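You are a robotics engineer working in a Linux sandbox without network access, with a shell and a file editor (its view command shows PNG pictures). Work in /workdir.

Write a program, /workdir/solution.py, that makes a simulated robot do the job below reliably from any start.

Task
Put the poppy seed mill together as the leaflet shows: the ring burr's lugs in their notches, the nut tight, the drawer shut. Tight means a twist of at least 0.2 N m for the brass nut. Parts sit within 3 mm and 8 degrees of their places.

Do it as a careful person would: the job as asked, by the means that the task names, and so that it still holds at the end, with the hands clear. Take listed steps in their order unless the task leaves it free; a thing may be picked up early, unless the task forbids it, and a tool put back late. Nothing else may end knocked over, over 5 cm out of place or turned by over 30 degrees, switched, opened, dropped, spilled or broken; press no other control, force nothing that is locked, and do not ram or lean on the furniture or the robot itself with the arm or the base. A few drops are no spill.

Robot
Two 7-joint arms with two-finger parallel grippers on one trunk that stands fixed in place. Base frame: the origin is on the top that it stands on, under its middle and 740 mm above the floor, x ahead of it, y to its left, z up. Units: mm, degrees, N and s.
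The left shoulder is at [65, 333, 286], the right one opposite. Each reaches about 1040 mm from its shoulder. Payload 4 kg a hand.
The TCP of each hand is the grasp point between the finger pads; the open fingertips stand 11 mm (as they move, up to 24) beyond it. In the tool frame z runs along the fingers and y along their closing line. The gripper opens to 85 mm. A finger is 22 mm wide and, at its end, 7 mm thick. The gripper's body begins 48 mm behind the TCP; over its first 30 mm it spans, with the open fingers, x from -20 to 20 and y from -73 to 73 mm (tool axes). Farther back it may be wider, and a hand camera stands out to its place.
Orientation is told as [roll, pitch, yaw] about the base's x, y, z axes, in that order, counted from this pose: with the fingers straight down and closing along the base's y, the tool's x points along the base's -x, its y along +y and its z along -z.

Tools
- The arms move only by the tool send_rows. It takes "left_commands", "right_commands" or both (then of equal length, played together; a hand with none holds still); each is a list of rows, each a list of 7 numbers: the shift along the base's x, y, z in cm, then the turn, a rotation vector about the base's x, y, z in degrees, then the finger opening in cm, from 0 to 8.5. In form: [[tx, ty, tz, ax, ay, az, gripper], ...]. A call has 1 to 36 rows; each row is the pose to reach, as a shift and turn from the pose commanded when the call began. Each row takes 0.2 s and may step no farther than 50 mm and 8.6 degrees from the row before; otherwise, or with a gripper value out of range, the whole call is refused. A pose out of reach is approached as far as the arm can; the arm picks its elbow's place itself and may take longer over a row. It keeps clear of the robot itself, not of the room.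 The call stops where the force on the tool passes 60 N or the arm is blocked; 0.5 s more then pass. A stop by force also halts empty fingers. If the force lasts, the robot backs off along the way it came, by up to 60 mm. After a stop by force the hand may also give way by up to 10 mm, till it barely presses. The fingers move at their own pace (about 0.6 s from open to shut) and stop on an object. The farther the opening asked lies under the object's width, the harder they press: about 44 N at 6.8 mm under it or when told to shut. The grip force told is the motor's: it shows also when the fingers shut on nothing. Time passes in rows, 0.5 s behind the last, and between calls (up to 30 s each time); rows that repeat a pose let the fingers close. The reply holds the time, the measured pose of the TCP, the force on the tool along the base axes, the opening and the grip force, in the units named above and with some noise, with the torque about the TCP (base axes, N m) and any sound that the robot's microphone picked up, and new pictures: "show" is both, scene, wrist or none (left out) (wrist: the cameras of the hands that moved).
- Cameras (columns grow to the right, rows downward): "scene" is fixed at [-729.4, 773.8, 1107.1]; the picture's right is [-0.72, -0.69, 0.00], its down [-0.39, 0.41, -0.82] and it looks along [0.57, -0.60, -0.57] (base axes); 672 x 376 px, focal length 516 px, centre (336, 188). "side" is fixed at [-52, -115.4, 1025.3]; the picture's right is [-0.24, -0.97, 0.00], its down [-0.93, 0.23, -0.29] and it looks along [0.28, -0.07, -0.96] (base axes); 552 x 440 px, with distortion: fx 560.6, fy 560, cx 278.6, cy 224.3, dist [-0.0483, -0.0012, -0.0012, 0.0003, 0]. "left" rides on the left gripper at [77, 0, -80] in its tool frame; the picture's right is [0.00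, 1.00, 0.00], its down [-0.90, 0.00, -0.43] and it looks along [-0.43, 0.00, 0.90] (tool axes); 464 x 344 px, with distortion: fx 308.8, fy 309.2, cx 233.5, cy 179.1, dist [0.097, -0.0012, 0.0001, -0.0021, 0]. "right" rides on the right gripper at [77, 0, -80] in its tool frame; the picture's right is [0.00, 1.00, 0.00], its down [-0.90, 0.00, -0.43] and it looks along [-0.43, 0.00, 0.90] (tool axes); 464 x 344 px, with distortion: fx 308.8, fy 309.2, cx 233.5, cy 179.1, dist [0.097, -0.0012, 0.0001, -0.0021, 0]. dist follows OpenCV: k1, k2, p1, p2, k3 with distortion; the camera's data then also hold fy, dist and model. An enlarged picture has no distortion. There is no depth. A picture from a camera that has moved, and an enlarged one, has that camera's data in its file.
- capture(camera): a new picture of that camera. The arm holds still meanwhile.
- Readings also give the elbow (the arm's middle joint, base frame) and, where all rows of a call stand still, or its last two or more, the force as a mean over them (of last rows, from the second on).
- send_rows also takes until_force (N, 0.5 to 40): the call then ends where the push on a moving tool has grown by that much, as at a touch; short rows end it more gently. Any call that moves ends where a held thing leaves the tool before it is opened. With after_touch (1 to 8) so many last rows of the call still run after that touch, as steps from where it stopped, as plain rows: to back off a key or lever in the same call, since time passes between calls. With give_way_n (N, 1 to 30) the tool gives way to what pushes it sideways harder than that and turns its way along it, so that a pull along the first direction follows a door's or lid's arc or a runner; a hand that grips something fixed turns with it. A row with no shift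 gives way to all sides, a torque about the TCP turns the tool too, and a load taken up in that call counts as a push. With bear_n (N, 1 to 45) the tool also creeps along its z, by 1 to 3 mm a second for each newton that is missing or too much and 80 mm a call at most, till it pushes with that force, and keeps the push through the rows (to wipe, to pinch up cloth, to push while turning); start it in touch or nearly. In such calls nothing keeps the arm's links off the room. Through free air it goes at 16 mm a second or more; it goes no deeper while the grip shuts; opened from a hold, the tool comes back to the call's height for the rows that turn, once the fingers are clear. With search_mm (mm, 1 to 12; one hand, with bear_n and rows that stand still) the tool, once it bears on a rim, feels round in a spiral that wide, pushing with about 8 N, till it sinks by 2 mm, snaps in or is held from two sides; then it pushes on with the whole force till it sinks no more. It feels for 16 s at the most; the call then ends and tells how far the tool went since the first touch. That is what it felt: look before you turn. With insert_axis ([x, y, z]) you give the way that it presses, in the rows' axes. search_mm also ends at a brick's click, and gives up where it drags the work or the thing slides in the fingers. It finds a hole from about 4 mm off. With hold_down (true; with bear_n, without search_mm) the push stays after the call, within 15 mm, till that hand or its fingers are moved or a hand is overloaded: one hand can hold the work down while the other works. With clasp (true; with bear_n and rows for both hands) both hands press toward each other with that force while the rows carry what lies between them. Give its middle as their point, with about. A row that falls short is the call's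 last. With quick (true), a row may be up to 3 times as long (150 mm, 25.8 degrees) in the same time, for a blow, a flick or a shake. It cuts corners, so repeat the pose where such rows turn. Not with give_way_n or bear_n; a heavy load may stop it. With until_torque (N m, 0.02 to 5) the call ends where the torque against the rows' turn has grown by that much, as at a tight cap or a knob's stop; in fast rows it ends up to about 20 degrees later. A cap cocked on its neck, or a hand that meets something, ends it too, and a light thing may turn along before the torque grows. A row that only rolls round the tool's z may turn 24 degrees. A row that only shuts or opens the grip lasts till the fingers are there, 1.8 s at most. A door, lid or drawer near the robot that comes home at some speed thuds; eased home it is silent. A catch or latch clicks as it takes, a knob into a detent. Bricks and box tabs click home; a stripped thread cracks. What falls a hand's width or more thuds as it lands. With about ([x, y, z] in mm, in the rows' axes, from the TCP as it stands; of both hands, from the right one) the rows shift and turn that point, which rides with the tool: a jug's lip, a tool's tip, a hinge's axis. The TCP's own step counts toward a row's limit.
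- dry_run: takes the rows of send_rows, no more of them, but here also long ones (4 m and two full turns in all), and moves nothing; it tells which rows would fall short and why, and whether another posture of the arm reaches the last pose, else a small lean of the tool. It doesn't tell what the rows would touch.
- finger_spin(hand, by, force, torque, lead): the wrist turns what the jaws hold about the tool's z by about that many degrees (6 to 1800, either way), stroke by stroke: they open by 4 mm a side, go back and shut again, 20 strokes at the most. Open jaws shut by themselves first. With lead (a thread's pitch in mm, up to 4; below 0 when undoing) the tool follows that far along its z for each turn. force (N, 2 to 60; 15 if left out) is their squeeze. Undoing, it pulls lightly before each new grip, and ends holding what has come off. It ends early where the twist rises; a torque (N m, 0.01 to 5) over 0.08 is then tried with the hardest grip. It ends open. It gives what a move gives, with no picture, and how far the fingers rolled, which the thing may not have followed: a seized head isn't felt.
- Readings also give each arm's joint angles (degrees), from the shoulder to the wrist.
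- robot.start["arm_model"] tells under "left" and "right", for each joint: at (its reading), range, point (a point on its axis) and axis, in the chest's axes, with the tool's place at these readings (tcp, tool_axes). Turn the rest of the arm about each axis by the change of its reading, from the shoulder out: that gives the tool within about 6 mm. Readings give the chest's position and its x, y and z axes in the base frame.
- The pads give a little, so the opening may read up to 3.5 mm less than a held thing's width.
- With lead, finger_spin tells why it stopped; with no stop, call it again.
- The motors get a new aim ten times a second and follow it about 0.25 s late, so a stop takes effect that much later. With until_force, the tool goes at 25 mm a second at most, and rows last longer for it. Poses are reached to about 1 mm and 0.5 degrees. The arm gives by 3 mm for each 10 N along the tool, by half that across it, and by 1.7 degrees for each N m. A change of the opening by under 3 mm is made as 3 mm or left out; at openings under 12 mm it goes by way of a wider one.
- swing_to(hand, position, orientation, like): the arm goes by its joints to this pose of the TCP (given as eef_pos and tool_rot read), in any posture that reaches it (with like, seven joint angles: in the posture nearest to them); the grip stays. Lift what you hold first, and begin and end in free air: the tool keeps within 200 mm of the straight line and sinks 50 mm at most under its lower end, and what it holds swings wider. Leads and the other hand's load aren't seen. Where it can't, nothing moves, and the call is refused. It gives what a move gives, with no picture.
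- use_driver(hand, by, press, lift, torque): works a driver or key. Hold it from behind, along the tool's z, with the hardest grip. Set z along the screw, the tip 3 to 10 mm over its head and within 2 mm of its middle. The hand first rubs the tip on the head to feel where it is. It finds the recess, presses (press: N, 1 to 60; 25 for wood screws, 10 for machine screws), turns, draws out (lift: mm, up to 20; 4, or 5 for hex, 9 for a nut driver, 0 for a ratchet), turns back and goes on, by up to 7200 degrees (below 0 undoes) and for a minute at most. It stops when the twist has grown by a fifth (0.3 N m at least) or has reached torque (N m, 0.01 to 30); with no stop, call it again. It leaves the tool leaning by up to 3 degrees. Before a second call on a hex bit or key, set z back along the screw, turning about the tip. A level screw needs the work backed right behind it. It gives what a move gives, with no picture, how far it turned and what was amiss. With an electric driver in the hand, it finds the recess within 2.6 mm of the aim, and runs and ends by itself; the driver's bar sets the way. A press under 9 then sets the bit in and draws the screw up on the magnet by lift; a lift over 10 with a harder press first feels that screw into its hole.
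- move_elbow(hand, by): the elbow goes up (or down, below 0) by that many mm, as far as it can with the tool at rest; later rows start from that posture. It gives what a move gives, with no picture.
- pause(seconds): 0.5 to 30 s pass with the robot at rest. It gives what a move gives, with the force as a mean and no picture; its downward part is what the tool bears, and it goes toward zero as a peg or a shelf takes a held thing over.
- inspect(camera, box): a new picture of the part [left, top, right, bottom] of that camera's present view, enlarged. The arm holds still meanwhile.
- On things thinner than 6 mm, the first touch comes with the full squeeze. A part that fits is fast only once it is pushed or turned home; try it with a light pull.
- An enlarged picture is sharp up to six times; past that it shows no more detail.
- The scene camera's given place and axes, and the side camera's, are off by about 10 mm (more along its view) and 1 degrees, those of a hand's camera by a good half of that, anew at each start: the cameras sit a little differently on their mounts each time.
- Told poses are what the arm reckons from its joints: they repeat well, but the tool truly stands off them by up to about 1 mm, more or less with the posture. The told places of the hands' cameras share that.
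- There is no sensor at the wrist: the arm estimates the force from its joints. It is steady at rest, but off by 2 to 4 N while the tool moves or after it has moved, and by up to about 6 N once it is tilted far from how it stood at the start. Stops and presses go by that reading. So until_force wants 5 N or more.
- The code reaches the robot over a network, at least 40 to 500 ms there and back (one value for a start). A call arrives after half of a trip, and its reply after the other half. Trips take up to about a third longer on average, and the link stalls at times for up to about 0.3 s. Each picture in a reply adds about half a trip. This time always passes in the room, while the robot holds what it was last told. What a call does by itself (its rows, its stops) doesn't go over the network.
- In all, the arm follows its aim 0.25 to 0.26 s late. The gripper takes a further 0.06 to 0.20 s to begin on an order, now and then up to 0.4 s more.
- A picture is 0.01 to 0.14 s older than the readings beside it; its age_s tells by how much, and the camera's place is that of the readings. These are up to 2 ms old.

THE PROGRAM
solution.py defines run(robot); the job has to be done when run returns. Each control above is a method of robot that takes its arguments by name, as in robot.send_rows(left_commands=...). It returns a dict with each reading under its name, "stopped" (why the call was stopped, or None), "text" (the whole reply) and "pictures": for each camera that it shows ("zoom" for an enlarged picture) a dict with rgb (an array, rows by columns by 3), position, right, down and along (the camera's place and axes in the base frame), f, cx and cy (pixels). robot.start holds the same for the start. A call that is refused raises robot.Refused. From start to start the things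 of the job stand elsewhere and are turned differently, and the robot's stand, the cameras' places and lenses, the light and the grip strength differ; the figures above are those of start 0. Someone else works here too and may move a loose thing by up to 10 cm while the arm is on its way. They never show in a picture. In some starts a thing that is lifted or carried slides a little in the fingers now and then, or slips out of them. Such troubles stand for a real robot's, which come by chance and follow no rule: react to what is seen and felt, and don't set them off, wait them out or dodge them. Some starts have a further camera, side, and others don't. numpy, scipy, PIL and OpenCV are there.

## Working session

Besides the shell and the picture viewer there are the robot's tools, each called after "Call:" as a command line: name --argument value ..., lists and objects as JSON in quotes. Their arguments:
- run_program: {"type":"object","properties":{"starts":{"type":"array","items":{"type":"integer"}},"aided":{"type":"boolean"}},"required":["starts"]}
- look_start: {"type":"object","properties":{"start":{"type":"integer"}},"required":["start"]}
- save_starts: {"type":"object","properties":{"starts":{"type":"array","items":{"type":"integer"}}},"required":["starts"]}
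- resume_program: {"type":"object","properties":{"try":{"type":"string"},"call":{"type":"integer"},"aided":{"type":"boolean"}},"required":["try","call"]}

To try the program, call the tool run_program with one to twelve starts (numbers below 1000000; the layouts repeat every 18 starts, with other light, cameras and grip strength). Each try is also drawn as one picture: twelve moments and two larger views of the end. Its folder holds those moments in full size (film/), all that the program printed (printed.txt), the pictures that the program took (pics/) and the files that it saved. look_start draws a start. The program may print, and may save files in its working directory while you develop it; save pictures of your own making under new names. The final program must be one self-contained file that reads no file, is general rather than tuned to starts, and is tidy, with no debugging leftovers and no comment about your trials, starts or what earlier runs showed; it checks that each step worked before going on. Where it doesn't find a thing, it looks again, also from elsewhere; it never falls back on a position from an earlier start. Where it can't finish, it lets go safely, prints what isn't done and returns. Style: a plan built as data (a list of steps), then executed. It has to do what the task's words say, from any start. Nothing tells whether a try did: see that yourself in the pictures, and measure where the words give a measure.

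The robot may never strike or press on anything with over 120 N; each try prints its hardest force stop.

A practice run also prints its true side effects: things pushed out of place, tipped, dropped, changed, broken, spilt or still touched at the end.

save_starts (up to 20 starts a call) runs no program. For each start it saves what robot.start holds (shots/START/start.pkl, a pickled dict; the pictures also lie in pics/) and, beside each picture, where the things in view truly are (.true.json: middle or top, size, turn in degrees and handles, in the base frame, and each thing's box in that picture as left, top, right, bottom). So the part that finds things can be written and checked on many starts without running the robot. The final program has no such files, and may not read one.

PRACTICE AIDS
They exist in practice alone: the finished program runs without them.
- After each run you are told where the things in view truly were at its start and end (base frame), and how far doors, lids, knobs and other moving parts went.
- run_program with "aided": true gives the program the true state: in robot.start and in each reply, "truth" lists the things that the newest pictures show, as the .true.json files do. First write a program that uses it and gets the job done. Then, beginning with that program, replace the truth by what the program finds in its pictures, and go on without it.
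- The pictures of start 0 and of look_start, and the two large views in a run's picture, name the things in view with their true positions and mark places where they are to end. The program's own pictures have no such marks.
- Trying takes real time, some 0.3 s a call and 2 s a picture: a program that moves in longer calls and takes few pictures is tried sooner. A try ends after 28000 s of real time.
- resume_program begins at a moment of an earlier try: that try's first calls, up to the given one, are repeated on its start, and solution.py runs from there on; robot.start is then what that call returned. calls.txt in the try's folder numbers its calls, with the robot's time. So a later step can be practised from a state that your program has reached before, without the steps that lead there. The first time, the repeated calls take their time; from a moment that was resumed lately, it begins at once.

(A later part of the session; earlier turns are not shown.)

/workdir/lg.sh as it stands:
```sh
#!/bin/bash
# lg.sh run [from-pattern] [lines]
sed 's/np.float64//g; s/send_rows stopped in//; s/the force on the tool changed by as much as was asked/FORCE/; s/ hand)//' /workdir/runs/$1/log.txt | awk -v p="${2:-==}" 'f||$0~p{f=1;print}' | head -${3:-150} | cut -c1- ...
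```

View /workdir/v/a.png

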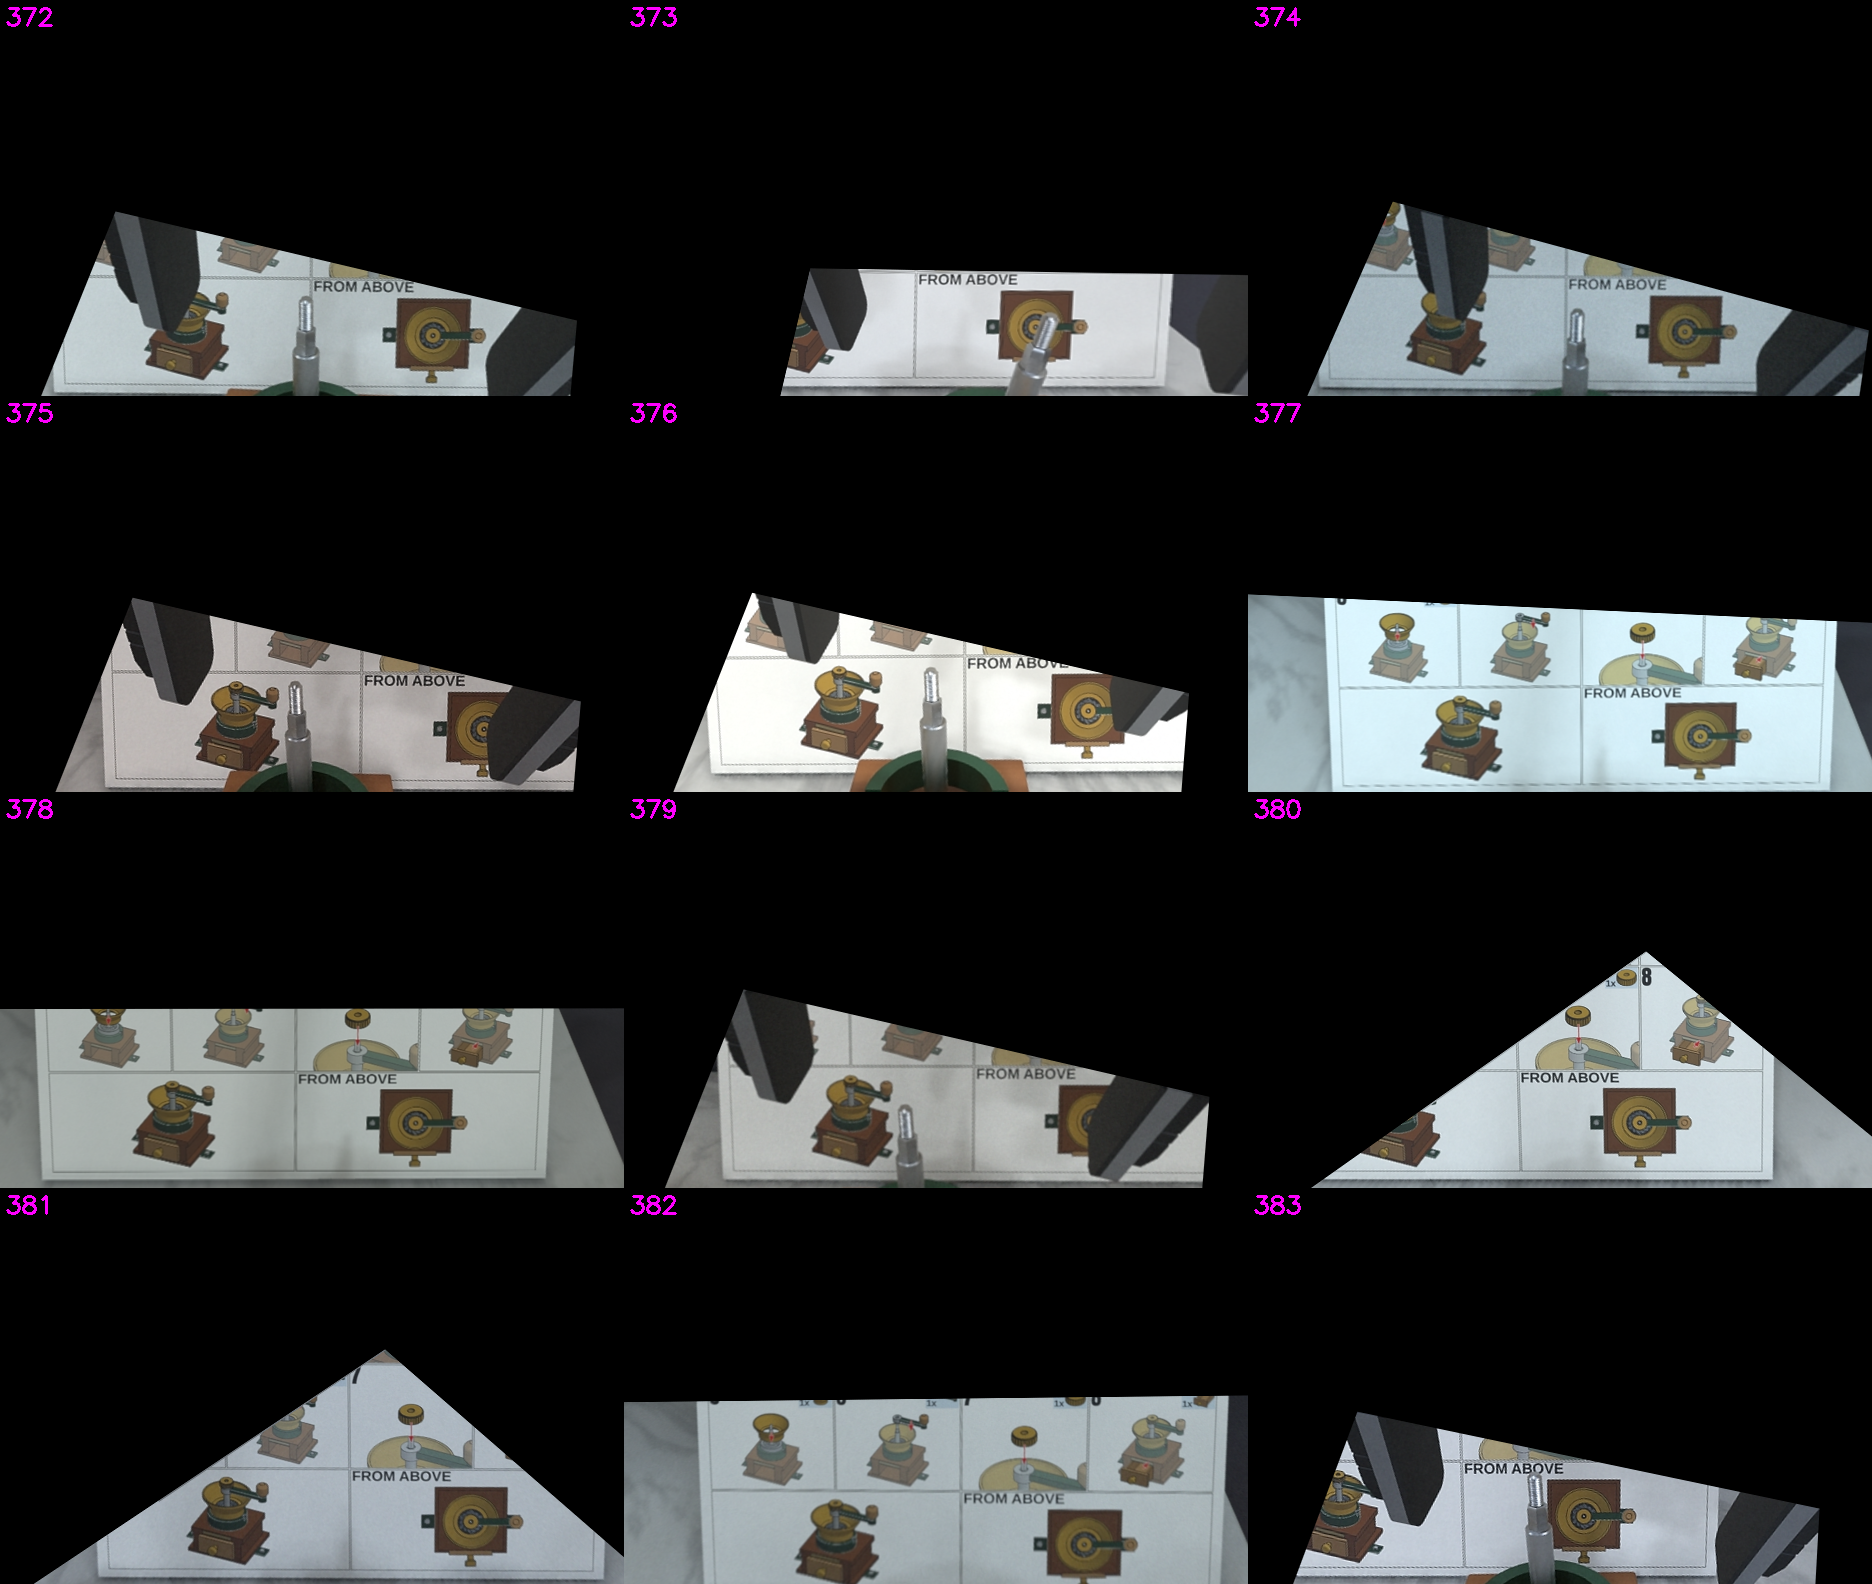

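Call:
run_program --starts '[384,385,386,387,388,389,390,391,392,393,394,395]'

```text
start 384: the program ran to its end; ended at 1281 s after 500 calls; force stops 0; side effects: none; picture: runs/034_start384/film.png
truly, at the start (base frame, mm): thrust washer middle [235.0, -525.0, 4.0], turned 7.0 degrees; cone burr middle [356.0, -435.0, 13.0], turned 16.0 degrees; ring burr middle [316.0, -536.0, 17.0], turned -11.0 degrees; brass funnel middle [333.0, -173.0, 20.0], turned 63.0 degrees; crank middle [245.0, -311.0, 21.0], turned -62.0 degrees; seed drawer middle [178.0, -443.0, 19.0], turned -91.0 degrees; brass nut middle [351.0, -325.0, 7.0], turned -136.0 degrees; sugar snowman middle [410.0, -25.0, 24.0], turned -90.0 degrees; gingerbread tree middle [460.0, 65.0, 50.0], turned -90.0 degrees; gingerbread man middle [418.0, 65.0, 44.0], turned -90.0 degrees; gingerbread tree middle [502.0, 65.0, 50.0], turned -90.0 degrees; gingerbread fence middle [376.0, 65.0, 29.0], turned -90.0 degrees; biscuit rack middle [418.0, 65.0, 10.0], turned -90.0 degrees; gingerbread fence middle [334.0, 65.0, 29.0], turned -90.0 degrees; leaflet middle [602.0, -304.0, 133.0], turned -93.0 degrees; green gumdrop middle [275.0, -24.0, 9.0], turned -90.0 degrees
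truly, at the end (base frame, mm): thrust washer middle [420.0, -345.0, 62.0], turned 44.0 degrees; cone burr middle [420.0, -345.0, 79.0], turned 41.0 degrees; ring burr middle [420.0, -344.0, 75.0], turned 89.0 degrees; brass funnel middle [420.0, -345.0, 102.0], turned 25.0 degrees; crank middle [419.0, -383.0, 148.0], turned -91.0 degrees; seed drawer middle [400.0, -344.0, 27.0], turned -90.0 degrees; brass nut middle [420.0, -345.0, 147.0], turned 168.0 degrees; gingerbread wall middle [414.0, 505.0, 40.0], turned -90.0 degrees; gingerbread roof middle [265.0, 472.0, 10.0], turned -90.0 degrees; biscuit rack middle [435.0, 505.0, 10.0], turned -90.0 degrees
#66 t232 put the thrust washer on the shaft: the fingers shut on something else than the thrust washer
#126 t360 put the cone burr on the shaft: the cone burr slipped out of the fingers
#219 t528 set the funnel on the ring burr: the right arm was stopped: stopped in row 7 (right hand): the held thing left the tool; the commanded pose is now the measured one
#316 t728 put the nut on the thread: the brass nut has slid in the fingers
#497 t1263 The mill is put together.

start 385: the program ran to its end; ended at 1333 s after 781 calls; force stops 0; side effects: none; picture: runs/034_start385/film.png
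truly, at the start (base frame, mm): thrust washer middle [223.0, -205.0, 4.0], turned -66.0 degrees; cone burr middle [311.0, -215.0, 13.0], turned -96.0 degrees; ring burr middle [401.0, -306.0, 17.0], turned -49.0 degrees; brass funnel middle [392.0, 66.0, 20.0], turned -69.0 degrees; crank middle [227.0, -286.0, 21.0], turned -109.0 degrees; seed drawer middle [207.0, -33.0, 19.0], turned 138.0 degrees; brass nut middle [142.0, -211.0, 7.0], turned -143.0 degrees; leaflet middle [625.0, -125.0, 133.0], turned -91.0 degrees; sugar snowman middle [410.0, 175.0, 24.0], turned -90.0 degrees; gingerbread tree middle [460.0, 265.0, 50.0], turned -90.0 degrees; gingerbread tree middle [502.0, 265.0, 50.0], turned -90.0 degrees; gingerbread man middle [418.0, 265.0, 44.0], turned -90.0 degrees
truly, at the end (base frame, mm): thrust washer middle [278.0, -171.0, 11.0], turned 89.0 degrees; cone burr middle [311.0, -215.0, 13.0], turned -96.0 degrees; ring burr middle [401.0, -306.0, 17.0], turned -49.0 degrees; brass funnel middle [393.0, 67.0, 20.0], turned -71.0 degrees; crank middle [342.0, 43.0, 22.0], turned 51.0 degrees; seed drawer middle [207.0, -33.0, 19.0], turned 138.0 degrees; brass nut middle [142.0, -211.0, 7.0], turned -143.0 degrees; gingerbread wall middle [414.0, 705.0, 40.0], turned -90.0 degrees; gingerbread roof middle [265.0, 672.0, 10.0], turned -90.0 degrees; iced cake board middle [370.0, 465.0, 11.0], turned -90.0 degrees; biscuit rack middle [435.0, 705.0, 10.0], turned -90.0 degrees
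#62 t202 put the thrust washer on the shaft: the left arm was stopped: stopped (left hand): the held thing left the tool; the commanded pose is now the measured one
#111 t274 put the thrust washer on the shaft: the thrust washer has slid in the fingers
#122 t311 put the thrust washer on the shaft: the crank stood elsewhere
#145 t373 put the thrust washer on the shaft: the thrust washer has slid in the fingers
#158 t405 put the thrust washer on the shaft: the thrust washer is gone from its place
#246 t511 put the thrust washer on the shaft: the thrust washer has slid in the fingers
#339 t641 put the thrust washer on the shaft: the thrust washer is gone from its place
#455 t823 put the thrust washer on the shaft: the thrust washer is gone from its place
#569 t1001 put the thrust washer on the shaft: the thrust washer is gone from its place
#659 t1126 put the thrust washer on the shaft: the crank stood elsewhere
#666 t1153 put the thrust washer on the shaft: the thrust washer is gone from its place
#777 t1323 put the thrust washer on the shaft: the thrust washer is not in sight
#779 t1326 Not done: put the thrust washer on the shaft; put the cone burr on the shaft; set the ring burr's lugs in their notches; set the funnel on the ring burr; put the crank on the shaft's hexagon; put the nut on the thread; screw the nut tight; put the drawer in its opening; push the drawer shut.

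start 386: the program ran to its end; ended at 1076 s after 442 calls; force stops 0; side effects: none; picture: runs/034_start386/film.png
truly, at the start (base frame, mm): thrust washer middle [423.0, -304.0, 4.0], turned 169.0 degrees; cone burr middle [307.0, -256.0, 13.0], turned -136.0 degrees; ring burr middle [164.0, -297.0, 17.0], turned -171.0 degrees; brass funnel middle [399.0, 13.0, 20.0], turned -178.0 degrees; crank middle [317.0, -83.0, 21.0], turned -95.0 degrees; seed drawer middle [184.0, -181.0, 19.0], turned 76.0 degrees; brass nut middle [313.0, -321.0, 7.0], turned 169.0 degrees; leaflet middle [637.0, -129.0, 133.0], turned -89.0 degrees; sugar snowman middle [410.0, 175.0, 24.0], turned -90.0 degrees; gingerbread tree middle [502.0, 265.0, 50.0], turned -90.0 degrees; gingerbread tree middle [460.0, 265.0, 50.0], turned -90.0 degrees; gingerbread man middle [418.0, 265.0, 44.0], turned -90.0 degrees
truly, at the end (base frame, mm): thrust washer middle [420.0, -145.0, 62.0], turned 158.0 degrees; cone burr middle [420.0, -145.0, 79.0], turned -121.0 degrees; ring burr middle [421.0, -145.0, 75.0], turned -90.0 degrees; brass funnel middle [420.0, -146.0, 102.0], turned -176.0 degrees; crank middle [420.0, -183.0, 148.0], turned -91.0 degrees; seed drawer middle [400.0, -145.0, 27.0], turned -90.0 degrees; brass nut middle [420.0, -145.0, 147.0], turned 160.0 degrees; iced cake board middle [370.0, 465.0, 11.0], turned -90.0 degrees
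#99 t269 put the cone burr on the shaft: the fingers shut on something else than the cone burr
#439 t1058 The mill is put together.

start 387: the program ran to its end; ended at 1084 s after 470 calls; force stops 0; side effects: none; picture: runs/034_start387/film.png
truly, at the start (base frame, mm): thrust washer middle [229.0, -336.0, 4.0], turned 50.0 degrees; cone burr middle [166.0, -295.0, 13.0], turned -102.0 degrees; ring burr middle [420.0, -304.0, 17.0], turned -83.0 degrees; brass funnel middle [454.0, 19.0, 20.0], turned 6.0 degrees; crank middle [319.0, -260.0, 21.0], turned 40.0 degrees; seed drawer middle [292.0, -89.0, 19.0], turned 113.0 degrees; brass nut middle [144.0, -117.0, 7.0], turned 31.0 degrees; leaflet middle [637.0, -163.0, 133.0], turned -89.0 degrees; sugar snowman middle [410.0, 175.0, 24.0], turned -90.0 degrees
truly, at the end (base frame, mm): thrust washer middle [420.0, -145.0, 62.0], turned 71.0 degrees; cone burr middle [420.0, -145.0, 79.0], turned -77.0 degrees; ring burr middle [420.0, -144.0, 75.0], turned -90.0 degrees; brass funnel middle [420.0, -145.0, 102.0], turned 22.0 degrees; crank middle [419.0, -183.0, 148.0], turned -92.0 degrees; seed drawer middle [400.0, -146.0, 27.0], turned -90.0 degrees; brass nut middle [420.0, -145.0, 147.0], turned 48.0 degrees; iced cake board middle [370.0, 465.0, 11.0], turned -90.0 degrees
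#99 t259 put the cone burr on the shaft: the fingers shut on something else than the cone burr
#389 t915 put the drawer in its opening: the seed drawer has slid in the fingers
#467 t1067 The mill is put together.

start 388: the program ran to its end; ended at 1037 s after 411 calls; force stops 0; side effects: none; picture: runs/034_start388/film.png
truly, at the start (base frame, mm): thrust washer middle [111.0, -220.0, 4.0], turned 47.0 degrees; cone burr middle [359.0, -339.0, 13.0], turned -41.0 degrees; ring burr middle [311.0, -218.0, 17.0], turned -131.0 degrees; brass funnel middle [172.0, 61.0, 20.0], turned -100.0 degrees; crank middle [328.0, -92.0, 21.0], turned 108.0 degrees; seed drawer middle [302.0, 65.0, 19.0], turned -10.0 degrees; brass nut middle [159.0, -280.0, 7.0], turned -29.0 degrees; leaflet middle [615.0, -122.0, 133.0], turned -83.0 degrees; sugar snowman middle [410.0, 175.0, 24.0], turned -90.0 degrees
truly, at the end (base frame, mm): thrust washer middle [420.0, -146.0, 62.0], turned 83.0 degrees; cone burr middle [420.0, -145.0, 79.0], turned -23.0 degrees; ring burr middle [419.0, -145.0, 75.0], turned -90.0 degrees; brass funnel middle [420.0, -145.0, 102.0], turned -69.0 degrees; crank middle [419.0, -183.0, 148.0], turned -91.0 degrees; seed drawer middle [400.0, -144.0, 27.0], turned -90.0 degrees; brass nut middle [420.0, -145.0, 147.0], turned -25.0 degrees; gingerbread roof middle [265.0, 672.0, 10.0], turned -90.0 degrees; iced cake board middle [370.0, 465.0, 11.0], turned -90.0 degrees
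#408 t1019 The mill is put together.

start 389: the program ran to its end; ended at 1282 s after 448 calls; force stops 0; side effects: none; picture: runs/034_start389/film.png
truly, at the start (base frame, mm): thrust washer middle [124.0, -605.0, 4.0], turned -170.0 degrees; cone burr middle [343.0, -355.0, 13.0], turned -73.0 degrees; ring burr middle [258.0, -641.0, 17.0], turned 60.0 degrees; brass funnel middle [417.0, -244.0, 20.0], turned -140.0 degrees; crank middle [229.0, -534.0, 21.0], turned 149.0 degrees; seed drawer middle [199.0, -291.0, 19.0], turned 143.0 degrees; brass nut middle [295.0, -424.0, 7.0], turned -19.0 degrees; gingerbread tree middle [502.0, -35.0, 50.0], turned -90.0 degrees; gingerbread tree middle [460.0, -35.0, 50.0], turned -90.0 degrees; gingerbread man middle [418.0, -35.0, 44.0], turned -90.0 degrees; sugar snowman middle [410.0, -125.0, 24.0], turned -90.0 degrees; biscuit rack middle [418.0, -35.0, 10.0], turned -90.0 degrees; gingerbread fence middle [376.0, -35.0, 29.0], turned -90.0 degrees; leaflet middle [634.0, 165.0, 133.0], turned -90.0 degrees; gingerbread fence middle [334.0, -35.0, 29.0], turned -90.0 degrees; leaflet middle [620.0, -399.0, 133.0], turned -95.0 degrees
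truly, at the end (base frame, mm): thrust washer middle [420.0, -445.0, 62.0], turned -125.0 degrees; cone burr middle [420.0, -445.0, 79.0], turned -79.0 degrees; ring burr middle [420.0, -444.0, 75.0], turned 89.0 degrees; brass funnel middle [420.0, -445.0, 102.0], turned -155.0 degrees; crank middle [419.0, -483.0, 148.0], turned -91.0 degrees; seed drawer middle [400.0, -446.0, 27.0], turned -90.0 degrees; brass nut middle [420.0, -445.0, 147.0], turned -45.0 degrees; gingerbread wall middle [414.0, 405.0, 40.0], turned -90.0 degrees; gingerbread roof middle [265.0, 372.0, 10.0], turned -90.0 degrees; biscuit rack middle [435.0, 405.0, 10.0], turned -90.0 degrees
#362 t1035 put the drawer in its opening: the fingers did not get round the seed drawer
#446 t1270 The mill is put together.

start 390: the program ran to its end; ended at 1235 s after 535 calls; force stops 0; side effects: none; picture: runs/034_start390/film.png
truly, at the start (base frame, mm): thrust washer middle [351.0, -209.0, 4.0], turned 50.0 degrees; cone burr middle [267.0, -76.0, 13.0], turned -180.0 degrees; ring burr middle [451.0, -317.0, 17.0], turned 16.0 degrees; brass funnel middle [428.0, -22.0, 20.0], turned 37.0 degrees; crank middle [272.0, -216.0, 21.0], turned 148.0 degrees; seed drawer middle [193.0, 81.0, 19.0], turned -22.0 degrees; brass nut middle [318.0, -36.0, 7.0], turned -94.0 degrees; leaflet middle [626.0, -136.0, 133.0], turned -87.0 degrees
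truly, at the end (base frame, mm): thrust washer middle [420.0, -145.0, 62.0], turned 70.0 degrees; cone burr middle [420.0, -145.0, 79.0], turned 90.0 degrees; ring burr middle [420.0, -145.0, 75.0], turned 89.0 degrees; brass funnel middle [420.0, -145.0, 102.0], turned -66.0 degrees; crank middle [419.0, -183.0, 148.0], turned -92.0 degrees; seed drawer middle [400.0, -145.0, 27.0], turned -90.0 degrees; brass nut middle [420.0, -145.0, 147.0], turned -117.0 degrees; gingerbread wall middle [414.0, 705.0, 40.0], turned -90.0 degrees; gingerbread roof middle [265.0, 672.0, 10.0], turned -90.0 degrees; iced cake board middle [370.0, 465.0, 11.0], turned -90.0 degrees; biscuit rack middle [435.0, 705.0, 10.0], turned -90.0 degrees
#96 t269 put the cone burr on the shaft: the cone burr has slid in the fingers
#152 t392 set the ring burr's lugs in their notches: the right arm was stopped: stopped in row 7 (right hand): the held thing left the tool; the commanded pose is now the measured one
#278 t579 set the funnel on the ring burr: the brass funnel does not go in
#532 t1216 The mill is put together.

start 391: the program ran to its end; ended at 412 s after 210 calls; force stops 0; side effects: mill cone on the floor; picture: runs/034_start391/film.png
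truly, at the start (base frame, mm): thrust washer middle [461.0, -153.0, 4.0], turned -20.0 degrees; cone burr middle [480.0, -469.0, 13.0], turned -49.0 degrees; ring burr middle [343.0, -359.0, 17.0], turned 33.0 degrees; brass funnel middle [450.0, -57.0, 20.0], turned 72.0 degrees; crank middle [140.0, -213.0, 21.0], turned -78.0 degrees; seed drawer middle [322.0, -209.0, 19.0], turned 170.0 degrees; brass nut middle [485.0, -380.0, 7.0], turned 153.0 degrees; sugar snowman middle [410.0, 75.0, 24.0], turned -90.0 degrees; leaflet middle [634.0, -232.0, 133.0], turned -91.0 degrees; gingerbread tree middle [460.0, 165.0, 50.0], turned -90.0 degrees; gingerbread tree middle [502.0, 165.0, 50.0], turned -90.0 degrees; gingerbread man middle [418.0, 165.0, 44.0], turned -90.0 degrees; gingerbread fence middle [376.0, 165.0, 29.0], turned -90.0 degrees; biscuit rack middle [418.0, 165.0, 10.0], turned -90.0 degrees; gingerbread fence middle [334.0, 165.0, 29.0], turned -90.0 degrees; green gumdrop middle [275.0, 76.0, 9.0], turned -90.0 degrees
truly, at the end (base frame, mm): thrust washer middle [421.0, -245.0, 62.0], turned -16.0 degrees; cone burr middle [690.0, -618.0, -724.0], turned -115.0 degrees; ring burr middle [343.0, -359.0, 17.0], turned 33.0 degrees; brass funnel middle [450.0, -57.0, 20.0], turned 72.0 degrees; crank middle [140.0, -213.0, 21.0], turned -78.0 degrees; seed drawer middle [322.0, -209.0, 19.0], turned 170.0 degrees; brass nut middle [485.0, -380.0, 7.0], turned 154.0 degrees; iced cake board middle [370.0, 365.0, 11.0], turned -90.0 degrees
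#104 t261 put the cone burr on the shaft: the right arm was stopped: stopped (right hand): the held thing left the tool; the commanded pose is now the measured one
#206 t403 put the cone burr on the shaft: the cone burr is not in sight
#208 t406 Not done: put the cone burr on the shaft; set the ring burr's lugs in their notches; set the funnel on the ring burr; put the crank on the shaft's hexagon; put the nut on the thread; screw the nut tight; put the drawer in its opening; push the drawer shut.

start 392: the program ran to its end; ended at 1065 s after 444 calls; force stops 0; side effects: none; picture: runs/034_start392/film.png
truly, at the start (base frame, mm): thrust washer middle [316.0, -19.0, 4.0], turned -18.0 degrees; cone burr middle [483.0, -340.0, 13.0], turned -96.0 degrees; ring burr middle [206.0, -324.0, 17.0], turned 73.0 degrees; brass funnel middle [435.0, 29.0, 20.0], turned -17.0 degrees; crank middle [311.0, -223.0, 21.0], turned 1.0 degrees; seed drawer middle [203.0, -85.0, 19.0], turned -173.0 degrees; brass nut middle [317.0, -121.0, 7.0], turned -146.0 degrees; leaflet middle [638.0, -193.0, 133.0], turned -90.0 degrees; gingerbread tree middle [502.0, 215.0, 50.0], turned -90.0 degrees; sugar snowman middle [410.0, 125.0, 24.0], turned -90.0 degrees; gingerbread tree middle [460.0, 215.0, 50.0], turned -90.0 degrees; gingerbread man middle [418.0, 215.0, 44.0], turned -90.0 degrees; biscuit rack middle [418.0, 215.0, 10.0], turned -90.0 degrees; gingerbread fence middle [376.0, 215.0, 29.0], turned -90.0 degrees; gingerbread fence middle [334.0, 215.0, 29.0], turned -90.0 degrees
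truly, at the end (base frame, mm): thrust washer middle [420.0, -195.0, 62.0], turned -10.0 degrees; cone burr middle [420.0, -195.0, 79.0], turned -89.0 degrees; ring burr middle [420.0, -195.0, 75.0], turned 90.0 degrees; brass funnel middle [420.0, -196.0, 102.0], turned -32.0 degrees; crank middle [419.0, -233.0, 148.0], turned -91.0 degrees; seed drawer middle [400.0, -194.0, 27.0], turned -90.0 degrees; brass nut middle [420.0, -195.0, 147.0], turned -171.0 degrees; biscuit rack middle [435.0, 655.0, 10.0], turned -90.0 degrees; iced cake board middle [370.0, 415.0, 11.0], turned -90.0 degrees
#64 t194 put the thrust washer on the shaft: the fingers shut on something else than the thrust washer
#441 t1048 The mill is put together.

start 393: the program ran to its end; ended at 1154 s after 619 calls; force stops 0; side effects: none; picture: runs/034_start393/film.png
truly, at the start (base frame, mm): thrust washer middle [461.0, -27.0, 4.0], turned 102.0 degrees; cone burr middle [232.0, -347.0, 13.0], turned 164.0 degrees; ring burr middle [451.0, -310.0, 17.0], turned 118.0 degrees; brass funnel middle [342.0, 77.0, 20.0], turned -76.0 degrees; crank middle [240.0, -253.0, 21.0], turned 26.0 degrees; seed drawer middle [179.0, -70.0, 19.0], turned -153.0 degrees; brass nut middle [371.0, -262.0, 7.0], turned -131.0 degrees; leaflet middle [610.0, -180.0, 133.0], turned -88.0 degrees; sugar snowman middle [410.0, 175.0, 24.0], turned -90.0 degrees
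truly, at the end (base frame, mm): thrust washer middle [489.0, 15.0, 11.0], turned -14.0 degrees; cone burr middle [232.0, -347.0, 13.0], turned 164.0 degrees; ring burr middle [451.0, -310.0, 17.0], turned 118.0 degrees; brass funnel middle [342.0, 77.0, 20.0], turned -76.0 degrees; crank middle [292.0, -235.0, 13.0], turned -151.0 degrees; seed drawer middle [173.0, -72.0, 19.0], turned -156.0 degrees; brass nut middle [371.0, -262.0, 7.0], turned -131.0 degrees; iced cake board middle [370.0, 465.0, 11.0], turned -90.0 degrees; biscuit rack middle [435.0, 705.0, 10.0], turned -90.0 degrees
#67 t218 put the thrust washer on the shaft: the left arm was stopped: stopped (left hand): the held thing left the tool; the commanded pose is now the measured one
#199 t433 put the thrust washer on the shaft: the thrust washer has slid in the fingers
#211 t466 put the thrust washer on the shaft: the crank stood elsewhere
#218 t490 put the thrust washer on the shaft: the thrust washer is gone from its place
#342 t693 put the thrust washer on the shaft: the thrust washer has slid in the fingers
#349 t718 put the thrust washer on the shaft: the thrust washer is gone from its place
#474 t917 put the thrust washer on the shaft: the thrust washer has slid in the fingers
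#504 t977 put the thrust washer on the shaft: the thrust washer has slid in the fingers
#615 t1143 put the thrust washer on the shaft: the thrust washer is not in sight
#617 t1147 Not done: put the thrust washer on the shaft; put the cone burr on the shaft; set the ring burr's lugs in their notches; set the funnel on the ring burr; put the crank on the shaft's hexagon; put the nut on the thread; screw the nut tight; put the drawer in its opening; push the drawer shut.

start 394: the program ran to its end; ended at 1580 s after 650 calls; force stops 0; side effects: none; picture: runs/034_start394/film.png
truly, at the start (base frame, mm): thrust washer middle [346.0, -80.0, 4.0], turned 53.0 degrees; cone burr middle [218.0, -165.0, 13.0], turned 4.0 degrees; ring burr middle [225.0, -320.0, 17.0], turned 31.0 degrees; brass funnel middle [368.0, 17.0, 20.0], turned 9.0 degrees; crank middle [303.0, -133.0, 21.0], turned -169.0 degrees; seed drawer middle [181.0, 23.0, 19.0], turned 12.0 degrees; brass nut middle [380.0, -311.0, 7.0], turned 144.0 degrees; leaflet middle [612.0, -161.0, 133.0], turned -89.0 degrees; sugar snowman middle [410.0, 175.0, 24.0], turned -90.0 degrees; gingerbread tree middle [502.0, 265.0, 50.0], turned -90.0 degrees; gingerbread tree middle [460.0, 265.0, 50.0], turned -90.0 degrees; gingerbread man middle [418.0, 265.0, 44.0], turned -90.0 degrees; biscuit rack middle [418.0, 265.0, 10.0], turned -90.0 degrees; gingerbread fence middle [376.0, 265.0, 29.0], turned -90.0 degrees
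truly, at the end (base frame, mm): thrust washer middle [420.0, -145.0, 62.0], turned 91.0 degrees; cone burr middle [420.0, -145.0, 79.0], turned 23.0 degrees; ring burr middle [419.0, -145.0, 75.0], turned 90.0 degrees; brass funnel middle [420.0, -145.0, 102.0], turned 13.0 degrees; crank middle [419.0, -183.0, 148.0], turned -92.0 degrees; seed drawer middle [400.0, -144.0, 27.0], turned -90.0 degrees; brass nut middle [420.0, -145.0, 147.0], turned 138.0 degrees; iced cake board middle [370.0, 465.0, 11.0], turned -90.0 degrees
#189 t448 set the ring burr's lugs in their notches: the ring burr does not go in
#211 t497 set the ring burr's lugs in their notches: the left arm was stopped: stopped in row 3 (left hand): the held thing left the tool; the commanded pose is now the measured one
#238 t570 set the ring burr's lugs in their notches: the left arm was stopped: stopped in row 7 (left hand): the held thing left the tool; the commanded pose is now the measured one
#363 t801 set the funnel on the ring burr: the brass funnel does not go in
#592 t1415 put the drawer in its opening: the seed drawer has slid in the fingers
#647 t1560 The mill is put together.

start 395: the program ran to its end; ended at 981 s after 412 calls; force stops 0; side effects: none; picture: runs/034_start395/film.png
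truly, at the start (base frame, mm): thrust washer middle [197.0, -199.0, 4.0], turned 140.0 degrees; cone burr middle [103.0, -149.0, 13.0], turned -80.0 degrees; ring burr middle [342.0, -282.0, 17.0], turned 127.0 degrees; brass funnel middle [260.0, 7.0, 20.0], turned -52.0 degrees; crank middle [204.0, -144.0, 21.0], turned 177.0 degrees; seed drawer middle [110.0, 15.0, 19.0], turned 164.0 degrees; brass nut middle [233.0, -352.0, 7.0], turned -111.0 degrees; leaflet middle [535.0, -155.0, 133.0], turned -88.0 degrees; gingerbread tree middle [402.0, 265.0, 50.0], turned -90.0 degrees; sugar snowman middle [310.0, 175.0, 24.0], turned -90.0 degrees
truly, at the end (base frame, mm): thrust washer middle [320.0, -145.0, 62.0], turned 152.0 degrees; cone burr middle [320.0, -145.0, 79.0], turned -46.0 degrees; ring burr middle [320.0, -146.0, 75.0], turned 90.0 degrees; brass funnel middle [320.0, -146.0, 102.0], turned -81.0 degrees; crank middle [320.0, -183.0, 148.0], turned -91.0 degrees; seed drawer middle [300.0, -145.0, 27.0], turned -90.0 degrees; brass nut middle [320.0, -145.0, 147.0], turned -121.0 degrees; leaflet middle [534.0, 465.0, 133.0], turned -90.0 degrees; iced cake board middle [270.0, 465.0, 11.0], turned -90.0 degrees
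#86 t220 put the cone burr on the shaft: the crank stood elsewhere
#409 t962 The mill is put together.
```

```bash
cd /workdir; ./lg.sh 034_start385 'put the thrust' 75 | grep -v 'None$' | head -44; echo;  ./lg.sh 034_start393 'put the thrust' 50 | grep -v 'None$' | head -28
```

```text
== #47 t154 put the thrust washer on the shaft cpu 56
take #47 t154 thrust washer left cost 0.0 lean 0
  detect 012_l cone burr ([311.8, -214.1, -0.0, 0.0], 0.86)
  detect 012_l brass nut ([141.6, -210.0, -0.0, 0.0], 0.94)
  detect 012_l thrust washer ([223.4, -204.7, 0.0, 0.0], 0.91)
  detect 013_l thrust washer ([223.5, -204.6, 0.0, 0.0], 0.94)
  push 014_l thrust washer [0.4, 0.4, 0.0] 0.76
  slide 015_l thrust washer [-0.1, -0.1, 0.0, 0.0, -0.0, 0.0] 0.75 w 22.8
  taken #60 t198 w 22.8 43.6 in hand [0.3, 0.3, 0.0, -0.0, -0.0, -0.0]
    #62 swing_to heard: thud | stopped (left: the held thing left the tool; the commanded pose is now the measured one
!! #62 t202 put the thrust washer on the shaft: the left arm was stopped: stopped (left: the held thing left the tool; the commanded pose is now the measured one
  mill 016_l [-0.3, 0.3, -0.0, 0.0, 0.0, 0.0]
  along 016_l thrust washer [-0.2, 0.4, 92.7, -0.4, -0.6, 0.0] 0.0
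  detect 020_l thrust washer ([239.5, -249.2, -0.0, 0.0], 0.67)
  detect 021_l thrust washer ([241.0, -248.8, -0.0, 0.0], 0.71)
take #95 t236 thrust washer left cost 1.7 lean 0
  detect 022_l crank ([239.7, -249.1, 0.0, -108.4], 0.91)
  detect 022_l cone burr ([311.5, -214.2, -0.0, 0.0], 0.91)
  detect 022_l brass nut ([141.5, -210.4, -0.0, 0.0], 0.93)
  push 023_l thrust washer [-2.3, -2.1, 0.0] 0.84
  push 024_l thrust washer [6.0, -2.0, -0.0] 0.28
  slide 025_l thrust washer [0.2, -0.2, 0.0, -0.0, 0.0, 0.0] 0.21 w 21.9
  taken #108 t270 w 21.9 43.8 in hand [6.1, -2.3, -0.2, 0.2, 0.4, -0.0]
  slide 026_l thrust washer [-0.3, 0.5, 6.0, -0.0, -0.0, -0.0] 0.26 w 21.9
!! #111 t274 put the thrust washer on the shaft: the thrust washer has slid in the fingers
    #114  row 13 (left: FORCE
  feel #114 t294 left [-0.3, 0.0, -3.8] part [-140.0, 29.5, -0.2, 0.0, -0.1, -0.1] F [-0.2, -1.6, 3.9]
set down #116 t296 48
take #118 t300 thrust washer left cost 0.0 lean 0
  detect 027_l seed drawer ([254.0, -37.1, 0.0, -139.8], 0.26)
  detect 027_l crank ([273.5, -112.3, 0.0, 12.9], 0.81)
  detect 027_l cone burr ([312.0, -214.5, 0.0, 0.0], 0.68)
  detect 027_l thrust washer ([272.0, -111.1, -0.0, 0.0], 0.33)
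!! #122 t311 put the thrust washer on the shaft: the crank stood elsewhere
take #124 t324 thrust washer left cost 3.2 lean 0
  detect 028_l seed drawer ([170.8, -78.4, -0.0, 48.0], 0.44)
  detect 028_l crank ([273.6, -112.4, -0.0, 11.7], 0.89)
  detect 028_l cone burr ([312.5, -214.9, -0.0, 0.0], 0.79)
  push 029_l thrust washer [-4.8, 2.7, 0.0] 0.85
  push 030_l thrust washer [-3.7, -3.4, 0.0] 0.1
  slide 031_l thrust washer [-0.3, 0.2, -0.0, 0.0, 0.0, -0.0] 0.13 w 21.9
  taken #135 t358 w 21.9 44.3 in hand [-3.5, -3.2, -0.8, 0.2, 0.4, 0.0]
  slide 032_l thrust washer [-0.2, -0.2, 0.0, 0.0, 0.0, -0.0] 0.15 w 21.6
  feel #139 t366 left [-0.0, 0.0, -0.6] part [0.0, -0.1, 164.6, -0.1, 0.0, 14.9] F [-0.2, -1.3, 0.3]

== #52 t175 put the thrust washer on the shaft cpu 71
take #52 t175 thrust washer left cost 0.0 lean 0
  detect 013_l thrust washer ([460.2, -27.0, 0.0, 0.0], 0.94)
  detect 014_l thrust washer ([460.2, -26.9, 0.0, 0.0], 0.97)
  push 015_l thrust washer [-0.1, 0.1, 0.0] 0.86
  slide 016_l thrust washer [0.0, -0.5, 0.0, -0.0, -0.0, -0.0] 0.8 w 21.5
  taken #65 t213 w 21.5 36.0 in hand [-0.3, -0.1, 0.1, -0.1, -0.2, 0.3]
    #67 swing_to heard: thud, thud | stopped (left: the held thing left the tool; the commanded pose is now the measured one
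!! #67 t218 put the thrust washer on the shaft: the left arm was stopped: stopped (left: the held thing left the tool; the commanded pose is now the measured one
  mill 017_l [-0.0, 0.2, 0.0, 0.0, 0.0, 0.0]
  along 017_l thrust washer [0.0, 0.6, 94.0, -0.3, 0.3, 0.0] 0.0
  detect 022_l thrust washer ([205.8, -270.0, -0.0, 0.0], 0.65)
  detect 026_l thrust washer ([204.6, -271.5, -0.0, 0.0], 0.57)
take #176 t382 thrust washer left cost 1.7 lean 0
  detect 037_l cone burr ([232.8, -347.4, -0.0, 0.0], 0.9)
  detect 037_l crank ([205.3, -270.0, -0.0, 25.9], 0.85)
  detect 037_l thrust washer ([203.7, -270.4, -0.0, 0.0], 0.32)
  detect 038_l thrust washer ([203.6, -270.3, -0.0, 0.0], 0.46)
  push 038_l thrust washer [-2.2, -0.4, 0.0] 0.75
  push 039_l thrust washer [1.8, -0.3, 0.0] 0.56
  slide 040_l thrust washer [0.2, 0.1, -0.0, -0.0, -0.0, -0.0] 0.41 w 21.8
  taken #189 t418 w 21.8 36.6 in hand [1.8, 0.1, -0.2, 0.3, 0.1, 0.3]
  slide 041_l thrust washer [-0.2, -0.1, 0.0, -0.0, 0.0, 0.0] 0.4 w 21.8
  feel #193 t426 left [-0.3, 0.2, 0.3] part [0.2, -0.0, 163.7, -0.4, 0.1, -135.1] F [2.0, 0.4, 0.9]
    #197  row 7 (left: FORCE
  feel #197 t431 left [2.0, 2.3, -8.7] part [-2.1, -2.3, 140.7, -0.2, -0.2, -135.2] F [0.5, -2.2, 1.8]
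  slide 042_l thrust washer [-0.4, 0.3, 0.0, 0.0, 0.0, -0.0] 0.38 w 20.7
!! #199 t433 put the thrust washer on the shaft: the thrust washer has slid in the fingers
```

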